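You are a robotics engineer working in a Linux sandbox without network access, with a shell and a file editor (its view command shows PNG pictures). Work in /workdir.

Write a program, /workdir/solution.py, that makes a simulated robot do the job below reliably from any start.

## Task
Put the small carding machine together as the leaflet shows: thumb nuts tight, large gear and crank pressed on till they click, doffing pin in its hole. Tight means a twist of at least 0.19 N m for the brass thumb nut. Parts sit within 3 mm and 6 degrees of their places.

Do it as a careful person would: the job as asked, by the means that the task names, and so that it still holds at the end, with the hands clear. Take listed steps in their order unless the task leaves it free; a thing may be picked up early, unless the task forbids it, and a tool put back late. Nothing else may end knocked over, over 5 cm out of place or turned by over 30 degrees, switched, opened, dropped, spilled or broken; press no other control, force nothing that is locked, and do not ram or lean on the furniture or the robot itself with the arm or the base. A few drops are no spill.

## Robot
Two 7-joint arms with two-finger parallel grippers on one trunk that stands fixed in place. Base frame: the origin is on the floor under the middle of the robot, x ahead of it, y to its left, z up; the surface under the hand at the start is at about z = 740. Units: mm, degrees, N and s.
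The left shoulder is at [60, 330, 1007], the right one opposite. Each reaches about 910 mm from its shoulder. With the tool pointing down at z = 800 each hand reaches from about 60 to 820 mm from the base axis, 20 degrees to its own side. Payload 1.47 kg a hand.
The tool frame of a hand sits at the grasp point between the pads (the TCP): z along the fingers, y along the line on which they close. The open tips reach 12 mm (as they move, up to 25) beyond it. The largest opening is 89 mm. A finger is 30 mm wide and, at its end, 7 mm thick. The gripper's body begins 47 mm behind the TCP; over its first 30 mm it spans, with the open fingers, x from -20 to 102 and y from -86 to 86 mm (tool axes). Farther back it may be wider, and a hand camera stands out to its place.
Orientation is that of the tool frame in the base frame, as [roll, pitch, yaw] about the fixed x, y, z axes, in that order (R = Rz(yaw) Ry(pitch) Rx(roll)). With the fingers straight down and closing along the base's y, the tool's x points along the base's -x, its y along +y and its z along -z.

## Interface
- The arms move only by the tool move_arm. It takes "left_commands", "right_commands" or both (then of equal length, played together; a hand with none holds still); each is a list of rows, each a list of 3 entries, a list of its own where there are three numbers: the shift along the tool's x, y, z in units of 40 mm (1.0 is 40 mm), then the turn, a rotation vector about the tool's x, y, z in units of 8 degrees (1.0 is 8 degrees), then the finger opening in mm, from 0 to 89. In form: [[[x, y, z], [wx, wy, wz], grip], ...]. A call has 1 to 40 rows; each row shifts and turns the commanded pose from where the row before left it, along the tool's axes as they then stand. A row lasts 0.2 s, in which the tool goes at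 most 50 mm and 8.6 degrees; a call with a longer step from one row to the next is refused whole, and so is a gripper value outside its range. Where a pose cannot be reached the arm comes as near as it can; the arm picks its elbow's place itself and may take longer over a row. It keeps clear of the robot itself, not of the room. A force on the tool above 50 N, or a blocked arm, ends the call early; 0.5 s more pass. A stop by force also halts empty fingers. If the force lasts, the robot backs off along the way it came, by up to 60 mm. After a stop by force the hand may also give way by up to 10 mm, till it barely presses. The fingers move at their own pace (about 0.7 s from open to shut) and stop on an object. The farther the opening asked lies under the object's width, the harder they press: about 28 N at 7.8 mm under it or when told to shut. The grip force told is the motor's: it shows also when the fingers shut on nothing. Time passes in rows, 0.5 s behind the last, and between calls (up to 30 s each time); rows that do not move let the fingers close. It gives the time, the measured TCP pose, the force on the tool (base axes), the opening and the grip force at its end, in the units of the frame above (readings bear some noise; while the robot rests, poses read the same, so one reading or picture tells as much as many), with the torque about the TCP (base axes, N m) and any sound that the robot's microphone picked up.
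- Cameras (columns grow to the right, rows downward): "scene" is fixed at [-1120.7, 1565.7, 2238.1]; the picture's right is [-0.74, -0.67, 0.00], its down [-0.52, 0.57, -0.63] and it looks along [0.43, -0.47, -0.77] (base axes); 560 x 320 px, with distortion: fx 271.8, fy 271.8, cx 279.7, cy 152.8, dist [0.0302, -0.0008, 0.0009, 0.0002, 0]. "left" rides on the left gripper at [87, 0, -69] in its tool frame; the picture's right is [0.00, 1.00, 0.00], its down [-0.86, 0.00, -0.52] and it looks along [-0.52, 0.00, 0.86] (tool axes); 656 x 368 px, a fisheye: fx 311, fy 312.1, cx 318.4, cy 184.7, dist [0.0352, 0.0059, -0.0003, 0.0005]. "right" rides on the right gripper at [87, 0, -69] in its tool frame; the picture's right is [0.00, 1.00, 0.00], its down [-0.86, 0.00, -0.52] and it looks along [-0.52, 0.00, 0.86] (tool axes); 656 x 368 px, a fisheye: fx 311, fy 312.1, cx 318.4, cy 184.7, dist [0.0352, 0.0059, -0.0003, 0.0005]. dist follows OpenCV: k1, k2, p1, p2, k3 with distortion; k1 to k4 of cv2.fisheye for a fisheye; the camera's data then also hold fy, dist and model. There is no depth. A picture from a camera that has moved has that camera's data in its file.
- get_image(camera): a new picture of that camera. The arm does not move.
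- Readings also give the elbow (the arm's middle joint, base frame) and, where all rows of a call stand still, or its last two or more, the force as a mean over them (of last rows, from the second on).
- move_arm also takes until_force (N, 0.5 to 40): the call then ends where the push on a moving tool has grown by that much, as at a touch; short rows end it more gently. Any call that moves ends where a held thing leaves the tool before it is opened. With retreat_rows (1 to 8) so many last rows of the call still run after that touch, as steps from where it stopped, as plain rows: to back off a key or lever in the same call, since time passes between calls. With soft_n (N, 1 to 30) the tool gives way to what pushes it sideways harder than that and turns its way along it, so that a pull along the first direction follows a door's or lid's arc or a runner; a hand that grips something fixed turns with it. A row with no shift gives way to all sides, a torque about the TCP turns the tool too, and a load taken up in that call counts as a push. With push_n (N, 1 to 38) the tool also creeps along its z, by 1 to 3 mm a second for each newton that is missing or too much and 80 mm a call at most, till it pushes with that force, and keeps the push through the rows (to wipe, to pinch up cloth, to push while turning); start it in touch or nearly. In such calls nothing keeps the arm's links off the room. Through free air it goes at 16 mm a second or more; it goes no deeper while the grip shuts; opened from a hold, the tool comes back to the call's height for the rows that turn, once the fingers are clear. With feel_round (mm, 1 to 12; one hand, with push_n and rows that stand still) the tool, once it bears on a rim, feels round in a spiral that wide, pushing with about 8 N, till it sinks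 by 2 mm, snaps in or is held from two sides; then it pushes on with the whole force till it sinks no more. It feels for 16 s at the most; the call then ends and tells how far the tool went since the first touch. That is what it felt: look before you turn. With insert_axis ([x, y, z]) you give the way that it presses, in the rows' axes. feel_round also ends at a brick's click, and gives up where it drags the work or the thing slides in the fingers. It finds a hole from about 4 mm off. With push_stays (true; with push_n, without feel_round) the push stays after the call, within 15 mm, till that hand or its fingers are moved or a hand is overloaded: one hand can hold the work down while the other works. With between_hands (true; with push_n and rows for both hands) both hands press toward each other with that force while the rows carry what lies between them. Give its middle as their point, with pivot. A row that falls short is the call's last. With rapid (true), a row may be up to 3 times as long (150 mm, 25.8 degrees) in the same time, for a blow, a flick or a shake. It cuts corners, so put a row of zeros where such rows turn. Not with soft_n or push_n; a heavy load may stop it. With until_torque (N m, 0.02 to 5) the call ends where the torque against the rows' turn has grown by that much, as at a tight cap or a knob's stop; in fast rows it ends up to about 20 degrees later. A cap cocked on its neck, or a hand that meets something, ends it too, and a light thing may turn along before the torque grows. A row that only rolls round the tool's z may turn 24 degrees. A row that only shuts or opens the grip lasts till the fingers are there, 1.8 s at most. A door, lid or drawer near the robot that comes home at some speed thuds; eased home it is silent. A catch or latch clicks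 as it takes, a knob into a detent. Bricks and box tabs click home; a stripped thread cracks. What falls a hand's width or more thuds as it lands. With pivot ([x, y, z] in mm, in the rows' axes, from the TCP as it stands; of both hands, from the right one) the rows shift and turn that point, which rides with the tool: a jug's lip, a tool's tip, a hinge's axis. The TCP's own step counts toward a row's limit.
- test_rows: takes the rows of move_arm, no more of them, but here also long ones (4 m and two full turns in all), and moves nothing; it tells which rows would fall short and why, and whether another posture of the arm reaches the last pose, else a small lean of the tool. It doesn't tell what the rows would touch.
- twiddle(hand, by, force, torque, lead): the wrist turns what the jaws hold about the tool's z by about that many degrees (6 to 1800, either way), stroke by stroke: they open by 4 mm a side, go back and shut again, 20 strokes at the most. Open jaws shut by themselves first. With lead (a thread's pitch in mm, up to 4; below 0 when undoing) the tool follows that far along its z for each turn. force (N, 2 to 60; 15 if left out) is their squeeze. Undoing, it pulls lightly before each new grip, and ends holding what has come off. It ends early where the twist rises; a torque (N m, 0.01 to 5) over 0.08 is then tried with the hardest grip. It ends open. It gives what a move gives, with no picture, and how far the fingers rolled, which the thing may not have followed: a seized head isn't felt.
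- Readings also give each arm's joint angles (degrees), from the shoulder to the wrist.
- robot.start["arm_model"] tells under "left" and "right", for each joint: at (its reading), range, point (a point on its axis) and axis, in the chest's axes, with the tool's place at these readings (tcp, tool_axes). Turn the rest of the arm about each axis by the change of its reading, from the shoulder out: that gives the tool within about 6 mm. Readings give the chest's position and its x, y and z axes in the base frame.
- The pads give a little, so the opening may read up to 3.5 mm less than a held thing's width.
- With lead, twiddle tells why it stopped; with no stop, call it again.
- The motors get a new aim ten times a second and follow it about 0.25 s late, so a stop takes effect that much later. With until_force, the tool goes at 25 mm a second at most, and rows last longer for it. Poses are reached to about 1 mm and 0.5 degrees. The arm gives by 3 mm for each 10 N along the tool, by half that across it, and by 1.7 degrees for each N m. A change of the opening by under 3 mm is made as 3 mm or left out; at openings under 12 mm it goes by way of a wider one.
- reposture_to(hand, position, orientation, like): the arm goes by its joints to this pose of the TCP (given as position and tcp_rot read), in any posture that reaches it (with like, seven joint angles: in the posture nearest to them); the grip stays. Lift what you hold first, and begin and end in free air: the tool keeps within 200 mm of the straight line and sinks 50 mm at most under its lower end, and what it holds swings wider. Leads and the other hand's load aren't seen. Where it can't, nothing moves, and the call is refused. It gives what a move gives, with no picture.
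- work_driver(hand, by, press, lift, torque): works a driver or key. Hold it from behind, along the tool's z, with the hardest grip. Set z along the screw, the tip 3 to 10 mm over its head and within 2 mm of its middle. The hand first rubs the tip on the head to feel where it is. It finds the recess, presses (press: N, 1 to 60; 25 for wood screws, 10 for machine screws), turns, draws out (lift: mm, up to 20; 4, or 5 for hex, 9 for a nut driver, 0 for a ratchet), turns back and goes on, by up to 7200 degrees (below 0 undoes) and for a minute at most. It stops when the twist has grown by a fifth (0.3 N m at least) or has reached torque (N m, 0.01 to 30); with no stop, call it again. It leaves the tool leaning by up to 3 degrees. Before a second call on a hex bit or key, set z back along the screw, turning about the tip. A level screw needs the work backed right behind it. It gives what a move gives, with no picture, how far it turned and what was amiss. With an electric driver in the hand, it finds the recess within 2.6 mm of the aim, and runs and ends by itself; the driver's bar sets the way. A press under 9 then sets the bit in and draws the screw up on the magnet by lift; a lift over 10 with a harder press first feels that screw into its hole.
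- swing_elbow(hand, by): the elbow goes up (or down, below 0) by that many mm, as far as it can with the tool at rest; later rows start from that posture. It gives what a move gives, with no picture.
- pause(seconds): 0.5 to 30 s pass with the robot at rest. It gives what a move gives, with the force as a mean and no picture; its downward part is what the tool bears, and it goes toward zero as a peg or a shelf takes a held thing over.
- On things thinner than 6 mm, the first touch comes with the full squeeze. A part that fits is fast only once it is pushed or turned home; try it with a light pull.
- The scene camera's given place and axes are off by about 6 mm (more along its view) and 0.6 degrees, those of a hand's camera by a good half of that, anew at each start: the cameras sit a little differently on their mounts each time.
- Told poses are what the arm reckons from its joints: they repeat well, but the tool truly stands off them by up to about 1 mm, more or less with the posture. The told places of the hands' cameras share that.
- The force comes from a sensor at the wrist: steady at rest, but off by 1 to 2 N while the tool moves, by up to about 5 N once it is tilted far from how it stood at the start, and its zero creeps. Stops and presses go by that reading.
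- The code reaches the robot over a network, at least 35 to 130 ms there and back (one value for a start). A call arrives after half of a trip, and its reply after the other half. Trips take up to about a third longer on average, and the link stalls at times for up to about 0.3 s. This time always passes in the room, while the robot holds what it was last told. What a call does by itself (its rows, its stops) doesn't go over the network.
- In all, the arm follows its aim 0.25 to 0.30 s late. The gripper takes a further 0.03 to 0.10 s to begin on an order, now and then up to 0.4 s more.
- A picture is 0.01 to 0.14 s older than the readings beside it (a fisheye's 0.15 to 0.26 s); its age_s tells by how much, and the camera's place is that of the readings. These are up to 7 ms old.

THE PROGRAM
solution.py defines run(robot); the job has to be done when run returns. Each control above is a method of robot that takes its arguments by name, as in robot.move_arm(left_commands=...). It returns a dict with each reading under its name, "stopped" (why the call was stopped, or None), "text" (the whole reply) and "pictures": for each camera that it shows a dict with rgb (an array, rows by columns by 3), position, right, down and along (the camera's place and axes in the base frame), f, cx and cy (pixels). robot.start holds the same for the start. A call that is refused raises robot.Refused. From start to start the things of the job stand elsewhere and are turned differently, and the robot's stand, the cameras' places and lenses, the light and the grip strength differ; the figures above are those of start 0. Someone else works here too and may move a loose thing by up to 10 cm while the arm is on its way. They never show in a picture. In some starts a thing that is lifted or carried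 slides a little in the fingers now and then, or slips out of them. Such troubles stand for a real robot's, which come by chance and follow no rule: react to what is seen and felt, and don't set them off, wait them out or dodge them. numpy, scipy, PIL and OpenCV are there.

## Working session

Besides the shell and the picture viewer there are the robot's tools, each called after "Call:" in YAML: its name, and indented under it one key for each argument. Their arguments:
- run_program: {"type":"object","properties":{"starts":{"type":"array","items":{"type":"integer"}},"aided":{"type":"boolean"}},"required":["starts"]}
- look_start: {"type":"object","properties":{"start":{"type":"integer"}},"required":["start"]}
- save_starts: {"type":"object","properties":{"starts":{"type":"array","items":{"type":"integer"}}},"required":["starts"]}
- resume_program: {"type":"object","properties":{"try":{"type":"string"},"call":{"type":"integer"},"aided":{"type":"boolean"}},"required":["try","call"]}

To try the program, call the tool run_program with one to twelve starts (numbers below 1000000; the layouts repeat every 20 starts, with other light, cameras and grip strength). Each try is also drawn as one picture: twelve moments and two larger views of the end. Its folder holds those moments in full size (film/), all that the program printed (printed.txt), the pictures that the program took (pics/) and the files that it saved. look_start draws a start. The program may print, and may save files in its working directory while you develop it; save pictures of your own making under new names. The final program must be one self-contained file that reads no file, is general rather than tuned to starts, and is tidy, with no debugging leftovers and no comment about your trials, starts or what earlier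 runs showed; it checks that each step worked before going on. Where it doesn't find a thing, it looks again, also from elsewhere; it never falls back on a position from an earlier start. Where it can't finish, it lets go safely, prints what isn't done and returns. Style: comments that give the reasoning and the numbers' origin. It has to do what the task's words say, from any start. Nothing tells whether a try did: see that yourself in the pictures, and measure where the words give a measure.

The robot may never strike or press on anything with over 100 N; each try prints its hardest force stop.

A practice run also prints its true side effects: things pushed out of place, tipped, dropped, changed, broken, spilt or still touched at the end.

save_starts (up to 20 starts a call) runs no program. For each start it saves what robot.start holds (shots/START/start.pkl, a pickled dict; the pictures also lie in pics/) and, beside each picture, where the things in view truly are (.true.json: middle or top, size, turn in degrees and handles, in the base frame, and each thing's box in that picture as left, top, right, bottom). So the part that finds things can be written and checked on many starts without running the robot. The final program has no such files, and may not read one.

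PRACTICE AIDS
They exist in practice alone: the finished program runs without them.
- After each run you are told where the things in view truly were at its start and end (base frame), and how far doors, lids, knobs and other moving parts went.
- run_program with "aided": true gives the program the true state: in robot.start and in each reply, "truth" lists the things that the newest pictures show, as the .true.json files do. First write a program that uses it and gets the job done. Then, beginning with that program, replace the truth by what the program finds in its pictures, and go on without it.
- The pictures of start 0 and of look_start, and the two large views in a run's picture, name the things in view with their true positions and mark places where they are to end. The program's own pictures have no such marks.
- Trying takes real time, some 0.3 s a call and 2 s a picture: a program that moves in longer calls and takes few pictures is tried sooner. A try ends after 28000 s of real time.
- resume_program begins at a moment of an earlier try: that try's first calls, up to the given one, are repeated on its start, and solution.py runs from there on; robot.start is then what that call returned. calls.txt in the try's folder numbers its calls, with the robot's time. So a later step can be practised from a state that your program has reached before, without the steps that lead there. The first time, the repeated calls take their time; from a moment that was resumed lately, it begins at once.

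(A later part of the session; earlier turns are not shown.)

```bash
cd /workdir; cat src/60_bench.py
```

```text
# ----------------------------------------------------------------------------
# The bench: what stands where, and planning round it. Costs are in points; one
# point is about as bad as tilting a grasp by 15 degrees.
# ----------------------------------------------------------------------------

NEVER = np.inf
STANDOFF = 45  # from here a grasp is approached with the force watched
HOVER = 25  # a part is looked at this far before it can touch its seat
TRAVEL_ROOM = 12
STEEPEST = 62  # degrees of the tool from upright; beyond, the hand meets the table
JOINT_LIMITS = np.array([165, 108, 180, 176, 165, 165, 166])  # 5 to 10 degrees inside the arm's ranges
JOINT_EASE = np.array([120, 80, 180, 150, 80, 125, 100])  # beyond these the arm starts to swing its elbow

REGRASP_COST = 5
FOOTPRINT = np.array([(x, y, 0) for x in np.linspace(-160, 160, 33) for y in np.linspace(-70, 70, 15)
                      if abs(x) == 160 or abs(y) == 70])  # the frame's outline

# final: whether the goal is the thing's seat
Move = collections.namedtuple("Move", "arm grasp opening goal final")


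def cheapest(options, further):
    """Of (cost, option) pairs, the option that is cheapest with its further cost added, and that total."""
    best, least = None, NEVER
    for cost, option in sorted(options, key=lambda pair: pair[0]):
        if cost >= least:
            break
        cost += further(option)
        if cost < least:
            best, least = option, cost
    return best, least


def tilt_of(T):
    return angle_between(T[..., :3, 2], -Z)


def tightness(room):
    return NEVER if room < 0.5 else 0.7 * max(0, 5 - room)


def release_width(grasp):
    """Clear of the part, and not under the 12 mm that the jaws can go to directly."""
    return max(grasp.width + 6, 12)


class Bench:
    def __init__(self, arms):
        self.arms, self.things, self.trays, self.frame, self.room = arms, [], [], None, None
        self.frame_known_to = None  # the arm that has looked at it since it last moved
        self.failed = []  # (arm, tool pose) of grasps that came to nothing

    def others(self, *left_out):
        return [thing for thing in self.things if thing not in left_out]

    def loose(self, name):
        return [thing for thing in self.things if thing.kind.name == name and thing.seat is None]

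    def move_frame(self, T):
        self.frame.T = T
        for thing in self.things:
            if thing.seat is not None:
                thing.T = T @ thing.seat

    def strain(self, arm, T):
        """The cost of the arm's posture at a pose, or at an array of them. Wrist and elbow are about
        60 and 100 mm thick to the side."""
        joints, elbow, wrist, reached = arm.posture(T)
        possible = (reached & (np.abs(joints) < JOINT_LIMITS).all(-1) & (joints[..., 5] > 10)
                    & (self.room.space(wrist) > 70) & (elbow[..., 1] > self.room.low[1] + 110))
        stretch = np.maximum(np.linalg.norm(wrist - arm.shoulder, axis=-1) - 600, 0)
        across = np.maximum(-arm.outward * T[..., 1, 3] - 80, 0)  # into the other arm's half of the table
        return np.where(possible, (np.maximum(np.abs(joints) - JOINT_EASE, 0).sum(-1) + stretch + across) / 20, NEVER)

    def space(self, shape, T, obstacles, enough):
        corners = apply(T, shape.corners if len(shape.boxes) else shape.skin[::7])
        room = min(enough, corners[:, 2].min() - TABLE, self.room.space(corners).min() - 8)
        return room if room < -3 else clearance(shape, T, obstacles, room)

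    def hand_room(self, arm, T, opening, obstacles, enough=5):
        hands = [Thing(hand_shape(89), other.T) for other in self.arms if other is not arm]
        return self.space(hand_shape(round(opening)), T, obstacles + hands, enough)

    def travel_room(self, arm, T):
        """The room for the hand, with what it holds, at T."""
        obstacles = self.others(arm.held)
        room = min(self.hand_room(arm, T, width, obstacles, TRAVEL_ROOM)
                   for width in {round(arm.width), round(arm.width if arm.held else arm.grip)})
        return min(room, self.space(arm.held.shape, T @ arm.hold, obstacles, TRAVEL_ROOM)) if arm.held else room

    def route(self, arm, goal):
        """Waypoints to the goal: straight if there is room, else over the top, and no higher than
        needed, as what slips should not fall far."""
        def raised(T, z):
            inward = unit((arm.shoulder - T[:3, 3]) * (1, 1, 0))
            poses = [moved(T, Z * (z - T[2, 3]) + back * inward) for back in (0, 30, 60, 100, -40)]
            return next((P for P in poses if self.strain(arm, P) < NEVER), poses[0])

        needed = min(self.travel_room(arm, arm.T), self.travel_room(arm, goal)) - 1
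        level = max(arm.T[2, 3], goal[2, 3])
        for via in [[]] + [[raised(arm.T, z), raised(goal, z)] for z in level + np.array([0, 30, 60, 100, 150, 210, 280])]:
            poses = [T for A, B in zip([arm.T, *via], [*via, goal]) for T in arm.path(A, B, 15, 8)]
            if arm.posture(np.array(poses)).reached.all() and all(self.travel_room(arm, T) >= needed for T in poses):
                return [*via, goal]
        raise Trouble(f"no way for the {arm.side} arm")

    def viewpoint(self, arm, point, yaw, height):
        """A pose with the tool about so high over a point and the camera looking at it along yaw."""
        inward = unit((arm.shoulder - point) * (1, 1, 0))
        options = [(up / 40 + abs(back) / 30 + abs(turned) / 12, down(*point + back * inward + Z * (height + up), yaw + turned))
                   for up in (0, 30, 60, 100, 150) for back in (0, 40, 80, 130, 200, -40, -80) for turned in (0, -20, 20, -45, 45)]
        T, _ = cheapest(options, lambda T: self.strain(arm, T) + (self.travel_room(arm, T) < TRAVEL_ROOM and NEVER))
        if T is None:
            raise Trouble(f"the {arm.side} arm finds no place to look from")
        return T

    def plan(self, thing, goals, way, lead, final):
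        """The cheapest move that takes a thing to one of the goals, which it nears by lead from the
        direction way; and its cost."""
        arms, obstacles = self.arms, self.others(thing)
        choice = [g for g in GRASPS[thing.kind.name] if g.final >= final and tilt_of(thing.T @ g.T) < STEEPEST]
        if not choice or not goals:
            return None, NEVER
        holds = np.array([grasp.T for grasp in choice])
        picks, puts = thing.T @ holds, np.array(goals)[:, None] @ holds
        costs = np.array([grasp.cost for grasp in choice]) + tilt_of(picks) / 30
        if not final:
            costs = costs + np.where(tilt_of(puts) < STEEPEST, tilt_of(puts) / 30, NEVER)
        costs = np.array([
            costs + self.bad_luck(arm, picks)
            + np.maximum(self.strain(arm, picks), self.strain(arm, picks @ shift(0, 0, -STANDOFF)))
            + np.maximum(self.strain(arm, puts), self.strain(arm, moved(puts, way * (lead + HOVER)))) for arm in arms])

        known = {}

        def room_cost(arm, opening, poses):
            """Round things have many grasps that come to the same poses of the hand, so these are remembered."""
            key = arm, opening, (np.round(poses, 2) + 0).tobytes()
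            if key not in known:
                costs = (tightness(self.hand_room(arm, T, opening, obstacles)) for T in poses)
                known[key] = NEVER if (first := next(costs)) == NEVER else max(first, *costs)
            return known[key]

        @functools.cache
        def pick_cost(arm, k):
            """The cost of the room round a grasp, and the best opening: 6 mm a side to spare, or else 3."""
            options = [(NEVER, 0)]
            for opening, cost in (choice[k].width + 12, 0), (choice[k].width + 6, 1):
                if clearance(hand_shape(round(opening)), picks[k], [thing], 1) > 0.5:
                    poses = [picks[k] @ shift(0, 0, -back) for back in (0, 20, STANDOFF)]
                    options.append((cost + room_cost(arm, opening, poses), opening))
            return min(options)

        def further(option):
            a, g, k = option
            T, cost = puts[g, k], pick_cost(arms[a], k)[0]
            return cost if cost == NEVER else cost + room_cost(
                arms[a], release_width(choice[k]), [T, moved(T, way * lead / 2), T @ shift(0, 0, -20)])

        best, cost = cheapest(zip(costs[costs < NEVER], np.argwhere(costs < NEVER)), further)
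        if best is None:
            return None, NEVER
        a, g, k = best
        return Move(arms[a], choice[k], pick_cost(arms[a], k)[1], goals[g], final), cost

    def bad_luck(self, arm, picks):
        """The cost of grasps that are much like ones that came to nothing."""
        return sum(4 * ((np.linalg.norm((picks - T)[:, :3, 3], axis=1) < 8) & (dot(picks[:, :3, 0], T[:3, 0]) > 0.94))
                   for who, T in self.failed if who is arm)

    def plan_direct(self, thing, seat):
        """The move that takes a thing to its seat in one grasp, and its cost."""
        F = self.frame.T
        goals = [F @ pose(seat.way * seat.stop) @ seat.T @ twin for twin in thing.kind.twins]
        return self.plan(thing, goals, F[:3, :3] @ seat.way, seat.lead - seat.stop, True)

    def plan_next(self, thing, seat, stages=2):
        """The next move that gets a thing nearer to its seat, and the cost of all the way there. Where it
        can't well be taken straight there, it is laid on a free place first: the usual way up if that can
        be done, else any way from which it can."""
        best, least = self.plan_direct(thing, seat)
        for number, rest in enumerate(thing.kind.flat_rests[:None if stages > 1 else stages]):
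            if least < (REGRASP_COST + 3 if number == 0 else NEVER):
                break
            goals = self.free_places(thing, rest)
            for _ in range(6):
                move, cost = self.plan(thing, goals, Z, 10, False)
                if move is None or cost + REGRASP_COST >= least:
                    break
                origin, thing.T = thing.T, move.goal
                cost += REGRASP_COST + self.plan_next(thing, seat, min(number, 1))[1]
                thing.T = origin
                if cost < least:
                    best, least = move, cost
                goals = [T for T in goals if thing.kind.deviation(T, move.goal)[0] > 10]
        return best, least

    def distances(self, above, obstacles):
        """A function that tells how far points lie, in plan, from whatever stands higher than above."""
        cell, low = 2.5, self.room.low - 300
        free = np.ones(np.int32((self.room.high + 300 - low) / cell), np.uint8)

        def cells(points):
            index = np.clip(np.int32((points[..., :2] - low) / cell), 0, np.array(free.shape) - 1)
            return index[..., 0], index[..., 1]

        for thing in obstacles:
            points = apply(thing.T, thing.shape.skin)
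            free[cells(points[points[:, 2] > TABLE + above])] = 0
        away = cv2.distanceTransform(free, cv2.DIST_L2, 5) * cell
        return lambda points: away[cells(points)]

    def free_places(self, thing, rest):
        """Poses of a thing on free spots of the table with room for a hand: the nearest to it, and
        the nearest to the frame."""
        away = self.distances(0, self.others(thing))
        grid = plan_grid(self.room.low, (740, self.room.high[1]), 20, TABLE).reshape(-1, 3)
        grid = grid[(away(grid) > 36) & (self.room.inset(grid) > 55) & (self.room.space(grid) > 110)]
        centred = moved(rest, -apply(rest, thing.shape.middle) * (1, 1, 0))
        turned = np.array([turn(Z, yaw) @ centred for yaw in range(0, 360, 30)])
        points = apply_each(turned, thing.shape.skin[::1 + len(thing.shape.skin) // 60]) + grid[:, None, None]
        fits = ((away(points) > 18) & (self.room.inset(points) > 25) & (self.room.space(points) > 25)).all(-1)
        spots = []
        for centre in thing.middle, self.frame.middle:
            wanted = len(spots) + 4
            for k in np.argsort(np.linalg.norm(grid - centre, axis=1)):
                if len(spots) < wanted and fits[k].any() and all(np.linalg.norm(grid[k] - grid[j]) > 70 for j in spots):
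                    spots.append(k)
        return [moved(T, grid[k]) for k in spots for T in turned[fits[k]]]

    def frame_place(self):
        """Where the frame is best built on: gear side toward the right arm, all studs in easy reach of
        the left one, and room on both sides for the hands."""
        left, right = self.arms
        places = np.array([self.frame.T] + [standing(self.room.low[0] + x, y, TABLE, yaw) for x in range(170, 300, 10)
                                            for y in range(-120, 150, 10) for yaw in range(-5, 16, 5)])
        low, tall = (self.distances(above, self.others(self.frame)) for above in (0, 25))
        outline = apply_each(places, FOOTPRINT)
        room = np.minimum.reduce([low(outline), self.room.inset(outline) + 10, self.room.space(outline) - 25]).min(1)
        beside = apply_each(places, np.array([(x, y, 0) for x in range(-80, 121, 20) for y in (-150, -110, 95)]))
        costs = np.where(room > 12, np.maximum(35 - room, 0) / 10, NEVER) + np.maximum(35 - tall(beside).min(1), 0) / 10
        costs += np.linalg.norm((places - self.frame.T)[:, :3, 3], axis=1) / 200 + (np.arange(len(places)) > 0)
        for x, y in itertools.product(STUDS_X, SIDES):
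            costs += np.minimum(self.strain(left, places @ down(x, y, 160, 150)), 4)
        for seat in SEATS:
            if seat.way[1]:
                costs += np.minimum(self.strain(right, places @ seat.T @ GRASPS[seat.name][0].T), 20) / 4
            elif seat.name == "drum":
                holds = np.array([grasp.T for grasp in GRASPS["drum"]])
                picks = np.array([grasp.cost for grasp in GRASPS["drum"]]) + sum(
                    self.strain(right, drum.T @ holds) for drum in self.loose("drum"))
                costs += np.minimum((picks + self.strain(right, (places @ seat.T)[:, None] @ holds)).min(1), 20)
        return places[np.argmin(costs)]

    def frame_paths(self, goal):
        """Ways for the frame to its goal, turning either way round, each with its cost. The turn goes on
        evenly, and dynamic programming finds the shifts that keep it clearest of things. Its raised
        end passes over the trays' rims."""
        cell, half = 10, 32
        low, tall = (self.distances(above, self.others(self.frame)) for above in (0, 13))
        start, yaw = self.frame.T[:3, 3], heading(self.frame.T[:3, 0])
        grid = plan_grid(start - cell * half, start + cell * (half + 0.5), cell, TABLE)
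        stride = 0.05 * np.hypot(*np.mgrid[-1:2, -1:2])
        raised = FOOTPRINT[:, 0] < -40

        @functools.cache
        def crowding(yaw):
            points = grid[:, :, None] + apply(turn(Z, yaw), FOOTPRINT)
            room = np.minimum(np.where(raised, tall(points), low(points)), self.room.space(points) - 10)
            room = np.minimum(room, self.room.inset(points) + 60 * raised).min(-1)
            return (np.maximum(25 - room, 0) / 10) ** 2 + 10 * np.maximum(5 - room, 0)

        short = wrap(heading(goal[:3, 0]) - yaw)
        for angle in [short] + [short - 360 * np.sign(short)] * int(abs(short) > 60):
            yaws = yaw + np.r_[np.zeros(12), np.linspace(0, angle, int(abs(angle) / 4) + 2), np.full(25, angle)]
            totals = [np.full(grid.shape[:2], 1e6)]
            totals[0][half, half] = 0
            for value in yaws[1:]:
                totals.append(ndimage.grey_erosion(totals[-1], structure=-stride) + crowding(value))
            cells = [np.clip(np.int32(np.round((goal[:2, 3] - start[:2]) / cell)) + half, 0, 2 * half)]
            for total in totals[-2::-1]:
                i, j = cells[-1]
                around = np.pad(total, 1, constant_values=1e6)[i:i + 3, j:j + 3] + stride
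                cells.append(cells[-1] + np.unravel_index(np.argmin(around), (3, 3)) - 1)
            states = np.array([(*grid[tuple(c)], value) for c, value in zip(cells[::-1], yaws)])
            states = states[np.r_[True, np.diff(states, axis=0).any(1)]]
            states[1:-1] = (states[:-2] + states[1:-1] + states[2:]) / 3
            yield [standing(*state) for state in states], totals[-1][tuple(cells[0])]
```

```bash
cd /workdir; cat src/45_grasps.py src/50_arm.py
```

```text
# ----------------------------------------------------------------------------
# How the parts can be held, and where they go.
# ----------------------------------------------------------------------------

# T: the tool in the part's frame; width: the part's between the pads; cost: how much worse it is
# than the best one; final: whether the part can be built in when held so.
Grasp = collections.namedtuple("Grasp", "T width cost final")


def grasps(point, across, toward, width, depth, final=(), spins=(0, 180), slides=(0, -9, 9), cost=0, pitches=None):
    """Grasps of a point, with the pads closing across and the fingers pointing toward, their tips so
    deep beyond it. They may be spun about the fingers' direction, pitched about the closing line and
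    slid along the pads' width. final lists the pitches fit for building in, the best first."""
    start = pose(point, np.array([np.cross(across, toward), across, toward]).T)
    best = final[0] if final else 0
    return [Grasp(start @ turn(Z, spin) @ turn(Y, pitch) @ shift(slide, 0, depth - finger_tip(width)), width,
                  cost + min(abs(pitch - best), 60) / 15 + abs(slide) / 5, pitch in final)
            for spin in spins for pitch in pitches or {*final, *range(-180, 180, 15)} for slide in slides]


def by_the_shaft(at, rolls, final):
    return [grasp for roll in rolls for grasp in grasps(
        (0, 0, at), apply(turn(Z, roll), X), apply(turn(Z, roll), -Y), 7.6, 8, final, slides=[0],
        cost=abs(abs(roll) - abs(rolls[0])) / 10, pitches=[0])]


def across_the_rail(at, roll):
    R = turn(X, roll)
    return grasps((at, 0, 6), apply(R, Y), apply(R, -Z), np.abs(apply(R, Y)) @ (0, 17.6, 12), 3, slides=[0],
                  cost=abs(at) / 40 + (roll % 90 > 0), pitches=[0, 180])


ROUND = range(0, 360, 15)
UPRIGHT_OR_LYING = (0, -15, 15, -45, 45, -60, 60)  # posts and pin can't be stood on the table to be gripped anew
HUB_PITCHES = (-10, -15, -20)  # keep the wrist off the table while a gear goes on sideways
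GRASPS = {
    "block": grasps((0, 0, 15), Y, -Z, 24.8, 5, [0]) + grasps((0, 0, 13), X, -Z, 31.8, 4, cost=1)
    + grasps((0, 0, 11), Z, Y, 22, 4, cost=1),
    "pan": grasps((-47.6, 0, 24), X, -Z, 2.8, 10, [0]),
    # The drum is wider than the hand opens. Its weight would twist its shaft between upright pads;
    # with the hand rolled, it bears on their faces instead.
    "drum": by_the_shaft(92, (50, -50, 45, -45, 55, -55, 40, -40), [0]),
    # Next to the drum there is no room for fingers round the roller.
    "roller": by_the_shaft(91, (15, -15, 0, 30, -30), [0]) + grasps((0, 0, 0), X, -Y, 42.9, 8, pitches=[0]),
    "rail": [grasp for x in (-27, 27) for grasp in grasps((x, 0, 9), Y, -Z, 17.6, 3, [0], slides=[0])]
    + [grasp for x in (-90, -60, 0, 60, 90) for roll in (0, -20, 20, 90) for grasp in across_the_rail(x, roll)],
    "nut": grasps((0, 0, 12.3), Y, -Z, 26, 4.3, [0], ROUND),
    "small gear": grasps((0, 0, 14.5), Y, -Z, 21.2, 3.1, HUB_PITCHES, ROUND, [0])
    + grasps((0, 0, 5), Y, -Z, 37, 2.5, spins=range(0, 360, 30), cost=2),
    "large gear": grasps((0, 0, 20), Y, -Z, 25.4, 8, HUB_PITCHES, ROUND, [0]),
    "crank": grasps((0, 0, 10), Y, -Z, 23.6, 4.5, HUB_PITCHES, (0, -30, 30), [0])
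    + grasps((0, 0, 7.9), Z, Y, 15.8, 2, pitches=[0, 180], cost=1)
    + grasps((52, 0, 42), Y, -Z, 16, 4, spins=range(0, 360, 30), cost=1),
    "post": grasps((0, 0, 52), Y, -Z, 13.8, 6, UPRIGHT_OR_LYING, ROUND),
    "brush": grasps((0, 0, 19.5), X, -Z, 22, 5.5, [0], slides=(0, -15, 15)) + grasps((0, 0, 19.5), Z, X, 24, 5, cost=2),
    "pin": grasps((0, 0, 98), Y, -Z, 16.5, 7, UPRIGHT_OR_LYING, ROUND)}
FRAME_GRASPS = grasps((-51.5, 0, 40), X, -Z, 17, 11, slides=[0], pitches=[0])

# T: the part's place in the frame; way: the direction it comes from; lead: how far out it may first
# touch; stop: how far out it is let go; push: the force that takes it home, if it is felt in.
Seat = collections.namedtuple("Seat", "name T lead stop push way", defaults=(0, 0, Z))
SIDES = (-WALL_Y, WALL_Y)
ALONG_SHAFT = turn(X, 90)
HANGING = ALONG_SHAFT @ turn(Z, -90)
CLICKING = ("large gear", "crank")
# In the leaflet's order.
SEATS = [
    *[Seat("block", shift(x, y, 62.2), 22, push=10) for x in (DRUM_X, ROLLER_X) for y in SIDES],
    Seat("pan", shift(-97, 0, 50.2), 35),
    Seat("drum", shift(DRUM_X, 0, SHAFT_Z) @ ALONG_SHAFT, 60),
    Seat("roller", shift(ROLLER_X, 0, SHAFT_Z) @ ALONG_SHAFT, 30),
    # The roller is in the inner finger's way, so a rail slides the last bit down its studs by itself.
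    *[Seat("rail", shift(20.5, y, WALL_TOP), 21, stop=11) for y in SIDES],
    # The thread takes a nut 3 mm down its stud.
    *[Seat("nut", shift(x, y, RAIL_TOP), 9, stop=5.8, push=5) for x, y in zip(STUDS_X * 2, SIDES + SIDES[::-1])],
    Seat("small gear", shift(DRUM_X, -75, SHAFT_Z) @ HANGING, 33, push=12, way=-Y),
    Seat("large gear", shift(ROLLER_X, -75, SHAFT_Z) @ HANGING, 18, push=20, way=-Y),
    Seat("crank", shift(DRUM_X, -93, SHAFT_Z) @ HANGING, 15, push=20, way=-Y),
    *[Seat("post", shift(DRUM_X, y, RAIL_TOP - 10.5), 10.5, push=8) for y in SIDES],
    Seat("brush", shift(DRUM_X, 0, 132.8), 10),
    Seat("pin", shift(PIN_X, WALL_Y, 28), 56, push=6)]
# ----------------------------------------------------------------------------
# The arms.
# ----------------------------------------------------------------------------

# From robot.start["arm_model"]: the links' lengths and how far each is bent off its own axis,
# and the wrist joint's place behind the TCP and beside the tool's axis.
UPPER_ARM, UPPER_BEND, FOREARM, FOREARM_BEND = 297.7, np.radians(10.2), 351.2, np.radians(12.7)
HAND_LENGTH, WRIST_OFFSET = 247.0, 76.0

SINK_STEP = 15  # mm a row downward: a stop comes 0.25 s late, and the arm is as stiff as 3 N/mm

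Posture = collections.namedtuple("Posture", "joints elbow wrist reached")


class Trouble(Exception):
    """A step did not go as it should."""


class Arm:
    def __init__(self, robot, side):
        self.robot, self.side = robot, side
        self.outward = 1 if side == "left" else -1
        self.shoulder = np.array([60.0, 330.0 * self.outward, 1007.0])
        self.mount, self.tint = np.eye(4), None
        self.grip = 89.0
        self.held = None  # the thing in the fingers,
        self.hold = None  # its pose in the tool frame,
        self.grasp = None  # how it was taken,
        self.origin = None  # and where from
        self.read(robot.start)

    def read(self, reply):
        def reading(name):
            return reply[f"{self.side}_{name}"]
        self.T = pose(reading("position"), Rotation.from_euler("xyz", reading("tcp_rot"), degrees=True).as_matrix())
        self.force, self.torque = np.array(reading("ft_force")), np.array(reading("wrist_torque"))
        self.width, self.squeeze = reading("width"), reading("grip_force")
        self.joints = np.array(reading("joint angles"))
        self.reply = reply
        if self.held:
            self.held.T = self.T @ self.hold
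        return reply["stopped"]

    def posture(self, T):
        """The posture for a tool pose, or for an array of them, with the elbow upright over the line
        from shoulder to wrist. The wrist's offset depends on where the forearm comes from, hence
        the few rounds."""
        x, z, tcp = T[..., :3, 0], T[..., :3, 2], T[..., :3, 3]
        offset = unit(np.cross(z, np.cross(tcp - self.shoulder + 300 * Z * z[..., 2:], z)))
        for _ in range(5):
            wrist = tcp - HAND_LENGTH * z - WRIST_OFFSET * offset
            way = wrist - self.shoulder
            reach = np.linalg.norm(way, axis=-1)
            span, slope = np.clip(reach, 150, UPPER_ARM + FOREARM - 1), np.arccos(way[..., 2] / reach)
            upper = slope - np.arccos((span ** 2 + UPPER_ARM ** 2 - FOREARM ** 2) / (2 * span * UPPER_ARM))
            fore = slope + np.arccos((span ** 2 + FOREARM ** 2 - UPPER_ARM ** 2) / (2 * span * FOREARM)) + FOREARM_BEND
            out = unit(way * (1, 1, 0))
            upper_axis, fore_axis = (out * np.sin(a)[..., None] + Z * np.cos(a)[..., None] for a in (upper, fore))
            hinge = unit(np.cross(fore_axis, z))
            offset = np.cross(z, hinge)
        q = np.stack([heading(out), np.degrees(upper - UPPER_BEND), 0 * upper, np.degrees(fore - upper + UPPER_BEND),
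                      angle_about(fore_axis, np.cross(Z, out), hinge), angle_between(fore_axis, z),
                      angle_about(z, offset, x)], -1)
        q[..., ::2] *= -self.outward
        return Posture(q, self.shoulder + UPPER_ARM * upper_axis, wrist, (reach > 165) & (reach < UPPER_ARM + FOREARM - 6))

    def axes_at(self, q):
        """The tool's orientation at these joint angles."""
        signed = np.where(np.arange(7) % 2, q, -self.outward * np.asarray(q)) + (0, 0, 0, 0, 0, 0, 180)
        return functools.reduce(np.matmul, map(turn, (Z, Y, Z, Y, Z, Y, Z), signed))[:3, :3]

    def path(self, A, B, step, spin):
        """Poses from A to B, at most step and spin apart. Large turns go the way round that the
        last joint allows."""
        distance, angle = gap(A, B)
        a, b = self.posture(np.array([A, B])).joints
        if abs(a[6] - b[6]) > 120 and angle > 15:
            half = pose((A[:3, 3] + B[:3, 3]) / 2, self.axes_at((a + b) / 2))
            return self.path(A, half, step, spin) + self.path(half, B, step, spin)
        count = 1 + int(max(distance / step, angle / spin, (A[2, 3] - B[2, 3]) / SINK_STEP))
        return [between(A, B, (k + 1) / count) for k in range(count)]

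    def rows(self, goals, step, spin):
        poses = [self.T]
        for goal in goals:
            poses += self.path(poses[-1], goal, step, spin) + [goal]  # the row of rest keeps corners sharp
        steps = [inverse(A) @ B for A, B in zip(poses, poses[1:])]
        return [[(D[:3, 3] / 40).tolist(), (rotation_vector(D) / 8).tolist(), self.grip] for D in steps]

    def still(self, count=1):
        return [[[0, 0, 0], [0, 0, 0], self.grip]] * count

    def play(self, rows, **options):
        """Run the rows; gives the reason if they were stopped."""
        for first in range(0, len(rows), 40):
            stopped = self.read(self.robot.move_arm(**{f"{self.side}_commands": rows[first:first + 40]}, **options))
            if stopped:
                return stopped
        return None

    def go(self, *goals, step=45, spin=8):
        """Move through free air. Rows add up small errors, so a long way may need a second go."""
        stopped = self.play(self.rows(goals, step, spin))
        if not stopped and 2 < gap(self.T, goals[-1])[0] < 15:
            stopped = self.play(self.rows(goals[-1:], step, spin))
        distance, angle = gap(self.T, goals[-1])
        if stopped or distance > 4 or angle > 3:
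            raise Trouble(f"the {self.side} arm did not get through: {stopped or 'out of reach'}")

    def straighten(self, T):
        """Go to T by the joints, so as to arrive with the elbow upright."""
        angles = Rotation.from_matrix(T[:3, :3]).as_euler("xyz", degrees=True)
        self.read(self.robot.reposture_to(hand=self.side, position=T[:3, 3].tolist(), orientation=angles.tolist(),
                                          like=self.posture(T).joints.tolist()))

    def raise_elbow(self):
        """The arm lets its elbow drift sideways, toward the wall too; the third joint shows it."""
        if abs(self.joints[2]) > 30:
            self.read(self.robot.swing_elbow(hand=self.side, by=150))

    def creep(self, goal, force=4, step=3):
        """Move gently till the goal or a touch; tells whether it touched."""
        return bool(self.play(self.rows([goal], step, 2), until_force=force))

    def jaws(self, width):
        self.grip = float(np.clip(width, 0, 89))
        self.play(self.still(2))

    def rest(self, seconds=0.5):
        self.read(self.robot.pause(seconds=seconds))

    def look(self):
        data = self.robot.get_image(camera=self.side)["pictures"][self.side]
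        return Picture(data, self.T, self.width, self.mount, self.tint)

    def easy_yaw(self, point):
        """The yaw of a hand that points down at this point with its last joint in the middle."""
        return heading(self.shoulder - point)
```

```bash
cd /workdir; cat src/65_looking.py src/25_parts.py src/27_kinds.py src/40_room.py
```

```text
# ----------------------------------------------------------------------------
# Looking: the survey, and closer looks at single things.
# ----------------------------------------------------------------------------

# Views of the left hand, as (x, y, yaw); the right one's are their mirror images. They look from all
# sides, which a camera's calibration needs. Those of a tray are from its middle.
OVERVIEW, OVERVIEW_Z = [(380, 250, 45), (480, 130, 90), (620, 240, 180), (480, 330, 270), (380, 300, 315)], 1130
TRAY_VIEWS = [(-30, 40, 270), (50, 0, 180), (-30, -70, 90), (-70, -20, 40)]
WIDE_HEIGHT, CLOSE_HEIGHT = 210, 70  # of the tool over what is looked at: all of the frame, or one part
TABLE_CORNERS = np.array([(150, -900), (1000, 900)])
GEAR_TRAY = {"drum", "roller", "small gear", "large gear", "crank"}  # packed in the right tray
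LIKELY = 0.75  # the share of a kind's sure worth from which a thing is taken to be there


class Inspector(Bench):
    def visit(self, arm, goal):
        arm.go(*self.route(arm, goal))
        arm.raise_elbow()

    def park(self, arm):
        """High up over its own side, where the other arm can pass below."""
        spot = down(300, 380 * arm.outward, 1250, 180)
        if gap(arm.T, spot)[0] > 10:
            self.visit(arm, spot)

    def engage(self, arm):
        self.park(self.arms[self.arms[0] is arm])

    def view(self, arm, point, yaw, height):
        self.visit(arm, self.viewpoint(arm, point, yaw, height))
        return arm.look()

    def views(self, arm, point, height, turns):
        """Pictures of a point, with the hand turned by so much from its easiest yaw; the nearest first."""
        easy = arm.easy_yaw(point)
        order = -1 if wrap(heading(-arm.T[:3, 0]) - easy) > 0 else 1
        return [self.view(arm, point, easy + angle, height) for angle in turns[::order]]

    def overview(self, arm):
        pictures = []
        for x, y, yaw in OVERVIEW:
            arm.go(down(x, y * arm.outward, OVERVIEW_Z, yaw * arm.outward))
            pictures.append(arm.look())
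        arm.go(down(360, 330 * arm.outward, OVERVIEW_Z, 180))
        arm.tint = table_tint(pictures)
        for picture in pictures:
            picture.tint = arm.tint
        return pictures

    def survey(self):
        """Find the trays, the frame and the room, calibrate the cameras on them, and find the parts."""
        for arm in self.arms:
            arm.straighten(down(400, 300 * arm.outward, OVERVIEW_Z, 180))
        shots = {arm: self.overview(arm) for arm in self.arms}
        overview = sum(shots.values(), [])
        trays = sorted(search(KINDS["tray"], 2, overview, *TABLE_CORNERS, []), key=lambda tray: -tray.T[1, 3])
        if len(trays) < 2:
            raise Trouble("the trays were not found")
        for arm, tray in zip(self.arms, trays):
            arm.mount = calibrate(shots[arm], [tray], [], 1)
        frames = search(KINDS["frame"], 1, overview, *TABLE_CORNERS, trays)
        if not frames:
            raise Trouble("the frame was not found")
        self.frame, self.trays, self.things = frames[0], trays, frames + trays
        self.room = Room(overview, self.things)
        for arm, tray in zip(self.arms, trays):
            self.engage(arm)
            shots[arm] += [self.view(arm, self.frame.T[:3, 3], 270 * arm.outward, 270)] + self.tray_views(arm, tray)
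            for searches in 1, 0:
                arm.mount = calibrate(shots[arm], [tray, self.frame], self.things, searches)
        self.find_parts(shots)

    def tray_views(self, arm, tray):
        return [self.view(arm, tray.T[:3, 3] + (x, y * arm.outward, 0), yaw * arm.outward, WIDE_HEIGHT)
                for x, y, yaw in TRAY_VIEWS]

    def find_parts(self, shots):
        """Find all loose parts anew in each arm's pictures: round the tray they were packed in, else anywhere."""
        self.things = [thing for thing in self.things if thing.seat is not None or thing in (self.frame, *self.trays)]
        for everywhere in False, True:
            for name, kind in KINDS.items():
                count = kind.count - sum(thing.kind is kind for thing in self.things)
                if count:
                    side = name in GEAR_TRAY
                    pictures, middle = shots[self.arms[side]], self.trays[side].T[:2, 3]
                    where = (sum(shots.values(), []), self.room.low, self.room.high) if everywhere else (
                        pictures, middle - 260, middle + 260)
                    self.things += [thing for thing in search(kind, count, *where, self.things)
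                                    if thing.worth > LIKELY * kind.sure]

    def survey_again(self):
        shots = {}
        for arm, tray in zip(self.arms, self.trays):
            self.engage(arm)
            self.visit(arm, down(400, 300 * arm.outward, OVERVIEW_Z, 180))
            shots[arm] = (self.overview(arm) + self.views(arm, self.frame.T[:3, 3], WIDE_HEIGHT, (-85, 85))
                          + self.tray_views(arm, tray))
        self.fit_frame(self.arms[1], shots[self.arms[1]])
        self.find_parts(shots)

    def fit_frame(self, arm, pictures):
        """Fit the frame where it was, or else search it round there; tells whether it was found."""
        kind, middle = self.frame.kind, self.frame.T[:2, 3]
        for searching in False, True:
            if searching:
                for found in search(kind, 1, pictures, middle - 150, middle + 150, self.trays):
                    self.move_frame(found.T)
            for _ in range(2):
                self.move_frame(settle(kind, self.frame.T, pictures, self.others(self.frame)))
            self.frame.worth = worth(kind, self.frame.T, pictures, self.others(self.frame))
            if self.frame.worth > kind.sure:
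                self.frame_known_to = arm
                return True
        return False

    def sight_frame(self, arm):
        """The arms' told poses differ by up to 2 mm, so each finds the frame for itself. Opposite
        views cancel what error is left in the camera's place."""
        if self.frame_known_to is not arm:
            self.engage(arm)
            pictures = self.views(arm, self.frame.T[:3, 3], WIDE_HEIGHT, (-85, 85))
            if not self.fit_frame(arm, pictures) and not self.fit_frame(
                    arm, pictures + self.views(arm, self.frame.T[:3, 3], 330, (-110, 0, 110))):
                raise Trouble("the frame was not found")

    def refit(self, thing, pictures, around=0):
        """Fit a loose thing where it was; if that is in doubt, search it so far round there. Tells
        whether it was found."""
        kind, others, middle = thing.kind, self.others(thing), thing.middle[:2]
        T = settle(kind, thing.T, pictures, others)
        best = Thing(kind.shape, T, kind, worth(kind, T, pictures, others))
        if around and (best.worth < kind.sure or angle_between(T[2, :3], kind.rests[0][2, :3]) > 60):
            best, = search(kind, 1, pictures, middle - around, middle + around, others, [best])
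        if best.worth < LIKELY * kind.sure:
            return False
        thing.T, thing.worth = kind.levelled(best.T), best.worth
        return True

    def examine(self, arm, thing):
        """Close pictures that show a thing where it is now known to lie; none if it is gone."""
        for _ in range(2):
            middle = thing.middle
            pictures = self.views(arm, middle, CLOSE_HEIGHT + thing.top - middle[2] + 0.3 * thing.shape.radius, (-35, 35))
            if self.refit(thing, pictures, 30):
                return pictures
            if not self.refit(thing, self.views(arm, middle * (1, 1, 0) + TABLE * Z, WIDE_HEIGHT, (-100, 0, 100)), 170):
                break
        return None
# ----------------------------------------------------------------------------
# The kit, measured from pictures. The frame's x runs from the pan's end to the
# drum's, the gears go on its -y side, and its z starts at the table. Round
# parts have their axis along z; the others have their origin under their middle.
# ----------------------------------------------------------------------------

WALL_Y, WALL_TOP, ROLLER_X, DRUM_X, SHAFT_Z = 61.0, 84.3, -19.0, 60.0, 78.0
STUDS_X, STUD_TOP, PIN_X, RAIL_TOP = (-99.0, 140.0), 105.3, -143.0, 96.3

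FRAME = Shape(
    mirrored([(-159.7, 159.7, 52, 69.8, 0, 62.2), (-159.7, -31.5, 52, 69.8, 62.2, WALL_TOP),
              (-6.4, 47.4, 52, 69.8, 62.2, WALL_TOP), (72.5, 159.7, 52, 69.8, 62.2, WALL_TOP)], 1)
    + [(-159.7, -147, -52, 52, 8.6, 60.3), (-147, -135, -52, 52, 8.6, 50.2), (-60, -47, -52, 52, 25, 50.2),
       (-47, -43, -52, 52, 25, 53.3), (138, 158, -52, 52, 8.6, 35.3), (-159.7, 159.7, -52, 52, 6, 8.6)],
    [(x, y, 2.5, WALL_TOP, STUD_TOP) for x in STUDS_X for y in (-WALL_Y, WALL_Y)],
    [(PIN_X, WALL_Y, 2.8, WALL_TOP)], step=6)
TRAY = Shape([(-170, 170, -130, 130, 0, 6)] + mirrored([(166, 170, -130, 130, 6, 12.5)], 0)
             + mirrored([(-170, 170, 126, 130, 6, 12.5)], 1), step=10)
RACK = Shape([(-12, 12, -51, 51, 0, 24.4)], step=4)
BLOCK = Shape([(-12, 12, -12.4, 12.4, 0, 9.3)] + mirrored(mirrored(
    [(6, 12, 0, 12.4, 9.3, 22), (12, 15.9, 9.5, 12.4, 0, 22)], 1), 0), step=2)
PAN = Shape([(-49, 49, -50.8, 50.8, 0, 2.8), (-49, -46.2, -50.8, 50.8, 2.8, 42)]
            + mirrored([(-46.2, 30, 49, 50.8, 2.8, 14.2)], 1), step=4)
ROLLER = Shape(rods=[(0, 0, 18, -45, 45), (0, 0, 4.4, -79, 75), (0, 0, 3.8, 75, 93)], step=3)
DRUM = Shape(rods=[(0, 0, 49.5, -45, 45), (0, 0, 4.4, -79, 75), (0, 0, 3.8, 75, 108)], step=4)
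RAIL = Shape([(-131, 131, -8.8, 8.8, 0, 12)], holes=[
    (s * x, 0, r, z) for s in (-1, 1) for x, r in ((119.5, 3.5), (39.5, 4.2)) for z in (0, 12)], step=4)
NUT = Shape(rods=[(0, 0, 12.5, 6.6, 18), (0, 0, 7.2, 0, 6.6)], holes=[(0, 0, 3.2, 0), (0, 0, 3.2, 18)], step=2)
SMALL_GEAR = Shape(rods=[(0, 0, 19.4, 0, 8), (0, 0, 10.6, 8, 17.8)], holes=[(0, 0, 4, 0), (0, 0, 4, 17.8)], step=2)
LARGE_GEAR = Shape(rods=[(0, 0, 60.4, 0, 8), (0, 0, 12.7, 8, 27.7)], holes=[(0, 0, 4, 0), (0, 0, 4, 27.7)], step=3)
CRANK = Shape([(0, 60, -7.1, 7.1, 0, 6)], [(0, 0, 11.8, 0, 15.8), (52, 0, 8, 10, 55)],
              [(0, 0, 4, 0), (0, 0, 4, 15.8)], step=2)
POST = Shape(rods=[(0, 0, 6.9, 10.5, 60), (0, 0, 3.4, 0, 70)], step=2)
BRUSH = Shape([(-11, 11, -74, 74, 13, 26), (-7, 7, -45, 45, 0, 13)],
              holes=[(0, y, 4.5, z) for y in (-WALL_Y, WALL_Y) for z in (13, 26)], step=3)
PIN = Shape(rods=[(0, 0, 2.5, 0, 58), (0, 0, 6.7, 58, 80), (0, 0, 8.3, 80, 118)], step=2.5)


# A surface's ranges of hue (degrees: 0 is red, 90 yellow), saturation and lightness (natural logs
# of channel ratios), after the cast of camera and light is taken out by the table's colour.
Paint = collections.namedtuple("Paint", "hue saturation lightness")
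ANY_HUE = (-180, 180)
GREEN = Paint((115, 150), (0.08, 0.2), (-0.6, 0.4))
BRONZE = Paint((45, 63), (0.4, 1.7), (-1.3, 0.4))
BRASS = Paint((69, 95), (0.25, 1.5), (-0.9, 1))
WOOD = Paint((50, 65), (0.25, 0.9), (-0.9, 0.5))
BROWN = Paint((30, 46), (0.18, 0.55), (-1.2, 0.1))
ORANGE = Paint((38, 62), (0.7, 2.2), (-1.3, 0.4))
RUST = Paint((29, 39), (0.4, 0.85), (-0.9, 0.2))
RED = Paint((10, 26), (0.45, 1.3), (-1.3, 0.3))
WHITE = Paint(ANY_HUE, (0, 0.1), (0.3, 2))
SLATE = Paint(ANY_HUE, (0, 0.08), (-1, -0.27))
BLACK = Paint(ANY_HUE, (0, 0.4), (-2.5, -0.8))


class Kind:
    """A kind of thing. count: how many there are; sure: a worth in pictures that wrong poses don't
    reach; paint: what it is sought by, and painted the piece that bears it; telling: the piece that
    shows which way round it lies; rests: the ways it can lie, the usual one first; floors: the heights
    it can lie at (table, a tray's floor, its rim or chocks); period: the turn about z after which it
    looks the same (0 if round); flips: whether it does so upside down."""

    def __init__(self, name, count, shape, sure, paint=None, painted=None, telling=None, rests=(),
                 floors=(0, 6, 13), period=360, flips=False):
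        self.name, self.count, self.shape, self.sure, self.floors, self.period = name, count, shape, sure, floors, period
        self.paint, self.painted, self.telling = paint, painted or shape, telling
        self.rests = [moved(R, -Z * apply(R, shape.skin)[:, 2].min()) for R in rests or [np.eye(4)]]
        self.flat_rests = [R for R in self.rests if np.abs(R[2, :3]).max() > 0.99]
        self.sides = [np.eye(4)] + [pose(shape.middle) @ turn(X, 180) @ pose(-shape.middle)] * flips
        # What lies on its round side is carried without rolling it over.
        step = period or (15 if self.rests[0][2, 2] > 0.5 else 360)
        self.twins = [turn(Z, angle) @ side for angle in range(0, 360, step) for side in self.sides]

    def deviation(self, A, B):
        """Distance and angle between two poses, leaving out turns that change nothing."""
        distance = np.linalg.norm(apply(A, self.shape.middle) - apply(B, self.shape.middle))
        if self.period:
            return distance, min(gap(A @ S, B)[1] for S in self.twins)
        return distance, min(angle_between((A @ S)[:3, 2], B[:3, 2]) for S in self.sides)

    def levelled(self, T):
        """T laid flat, if it is as near to that as a fit can tell."""
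        middle = pose(apply(T, self.shape.middle))
        ups = [(R @ S)[2, :3] for R in self.flat_rests for S in self.twins] if self.period else [
            np.sign(T[2, 2]) * Z, unit(T[2, :3] * (1, 1, 0))]
        up = T[:3, :3] @ max(ups, key=lambda up: up @ T[2, :3])
        tilt = angle_between(up, Z)
        if tilt > 5 or np.radians(tilt) * self.shape.radius > 1.5:
            return T
        return middle @ swing(up, Z) @ inverse(middle) @ T


def tipped(axis, *angles):
    return [turn(axis, angle) for angle in angles]


def rod(radius, z0, z1, x=0):
    return Shape(rods=[(x, 0, radius, z0, z1)], step=1.5)


KINDS = {kind.name: kind for kind in [
    Kind("tray", 2, TRAY, 0.42, floors=[0], period=180),
    Kind("frame", 1, FRAME, 0.5, floors=[0]),
    Kind("drum", 1, DRUM, 0.42, RUST, rod(49.5, -45, 45), rod(3.8, 82, 108), tipped(X, 90), [8], 0),
    Kind("large gear", 1, LARGE_GEAR, 0.5, ORANGE, rests=tipped(X, 0, 155), period=0),
    Kind("small gear", 1, SMALL_GEAR, 0.55, ORANGE, rests=tipped(X, 0, 180, 132, 25), period=0),
    Kind("roller", 1, ROLLER, 0.42, SLATE, rod(18, -45, 45), rod(3.8, 81, 93), tipped(X, 90), [8], 0),
    Kind("crank", 1, CRANK, 0.5, WOOD, rod(8, 10, 55, 52), rests=tipped(X, 0, 90, -90), floors=[4]),
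    Kind("pan", 1, PAN, 0.5, WHITE, Shape(PAN.boxes[:1])),
    Kind("brush", 1, BRUSH, 0.55, WHITE, Shape(BRUSH.boxes[:1]), rests=tipped(Y, 0, 90, 180), period=180),
    Kind("rail", 2, RAIL, 0.53, BROWN, rests=tipped(X, 0, 25, 90), period=180, flips=True),
    Kind("rack", 1, RACK, 0.52, WOOD, floors=[6], period=180),
    Kind("pin", 1, PIN, 0.42, RED, rod(7.5, 58, 118), rests=tipped(X, 0, 90), floors=[5], period=0),
    Kind("post", 2, POST, 0.45, BLACK, rod(6.9, 10.5, 60), rests=tipped(X, 0, 90), floors=[20, 3], period=0, flips=True),
    Kind("nut", 4, NUT, 0.57, BRASS, rests=tipped(X, 0, 25, 50, 90, 180), floors=[0, 6], period=0),
    Kind("block", 4, BLOCK, 0.49, BRONZE, rests=tipped(X, 0, 90, 180) + tipped(Y, 90), floors=[0, 6], period=180)]}
# ----------------------------------------------------------------------------
# The room: the table, the walls or shelves beside it, and the leaflet at its back.
# ----------------------------------------------------------------------------

class Room:
    LEAFLET_LEAN, LEAFLET_TOP = 0.4, TABLE + 285  # to be safe: it leans back by 0.58 and is 265 high

    def __init__(self, pictures, things):
        grid = plan_grid((150, -950), (1150, 950), 5, TABLE)
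        bare = cv2.morphologyEx(np.uint8(bare_table(pictures, grid) > 0.5), cv2.MORPH_OPEN, np.ones((4, 4)))
        _, labels, stats, _ = cv2.connectedComponentsWithStats(bare)
        bare = (bare > 0) & (stats[labels, cv2.CC_STAT_AREA] > 600)
        self.low, self.high = grid[bare].min(0)[:2], grid[bare].max(0)[:2]

        # The leaflet is the largest patch that is neither bare nor near the trays or the frame.
        points = grid.reshape(-1, 3)
        unknown = ~bare.ravel() & (self.inset(points) > 10)
        for thing in things:
            unknown &= thing.shape.distance(apply(inverse(thing.T), points)) > 15
        unknown = cv2.morphologyEx(np.uint8(unknown).reshape(bare.shape), cv2.MORPH_OPEN, np.ones((9, 9)))
        count, labels, stats, _ = cv2.connectedComponentsWithStats(unknown)
        leaflet = labels == 1 + np.argmax(stats[1:, cv2.CC_STAT_AREA]) if count > 1 else unknown > 0
        # Its foot, as an x for each y, widened by 20 mm to either side.
        self.ys = grid[0, :, 1]
        self.foot = cv2.erode(np.float32(np.where(leaflet, grid[..., 0], 2000).min(0)), np.ones((9, 1))).ravel()

    def inset(self, points):
        """How far within the table's edges points lie."""
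        return np.minimum(points[..., :2] - self.low, self.high - points[..., :2]).min(-1)

    def before_leaflet(self, points):
        foot = np.interp(points[..., 1], self.ys, self.foot) + self.LEAFLET_LEAN * (points[..., 2] - TABLE)
        return np.maximum(foot - points[..., 0], points[..., 2] - self.LEAFLET_TOP)

    def space(self, points):
        """How far points keep from the leaflet and from the walls, which may stand right at the table's sides."""
        y = points[..., 1]
        return np.minimum(np.minimum(y - self.low[1], self.high[1] - y), self.before_leaflet(points))
```

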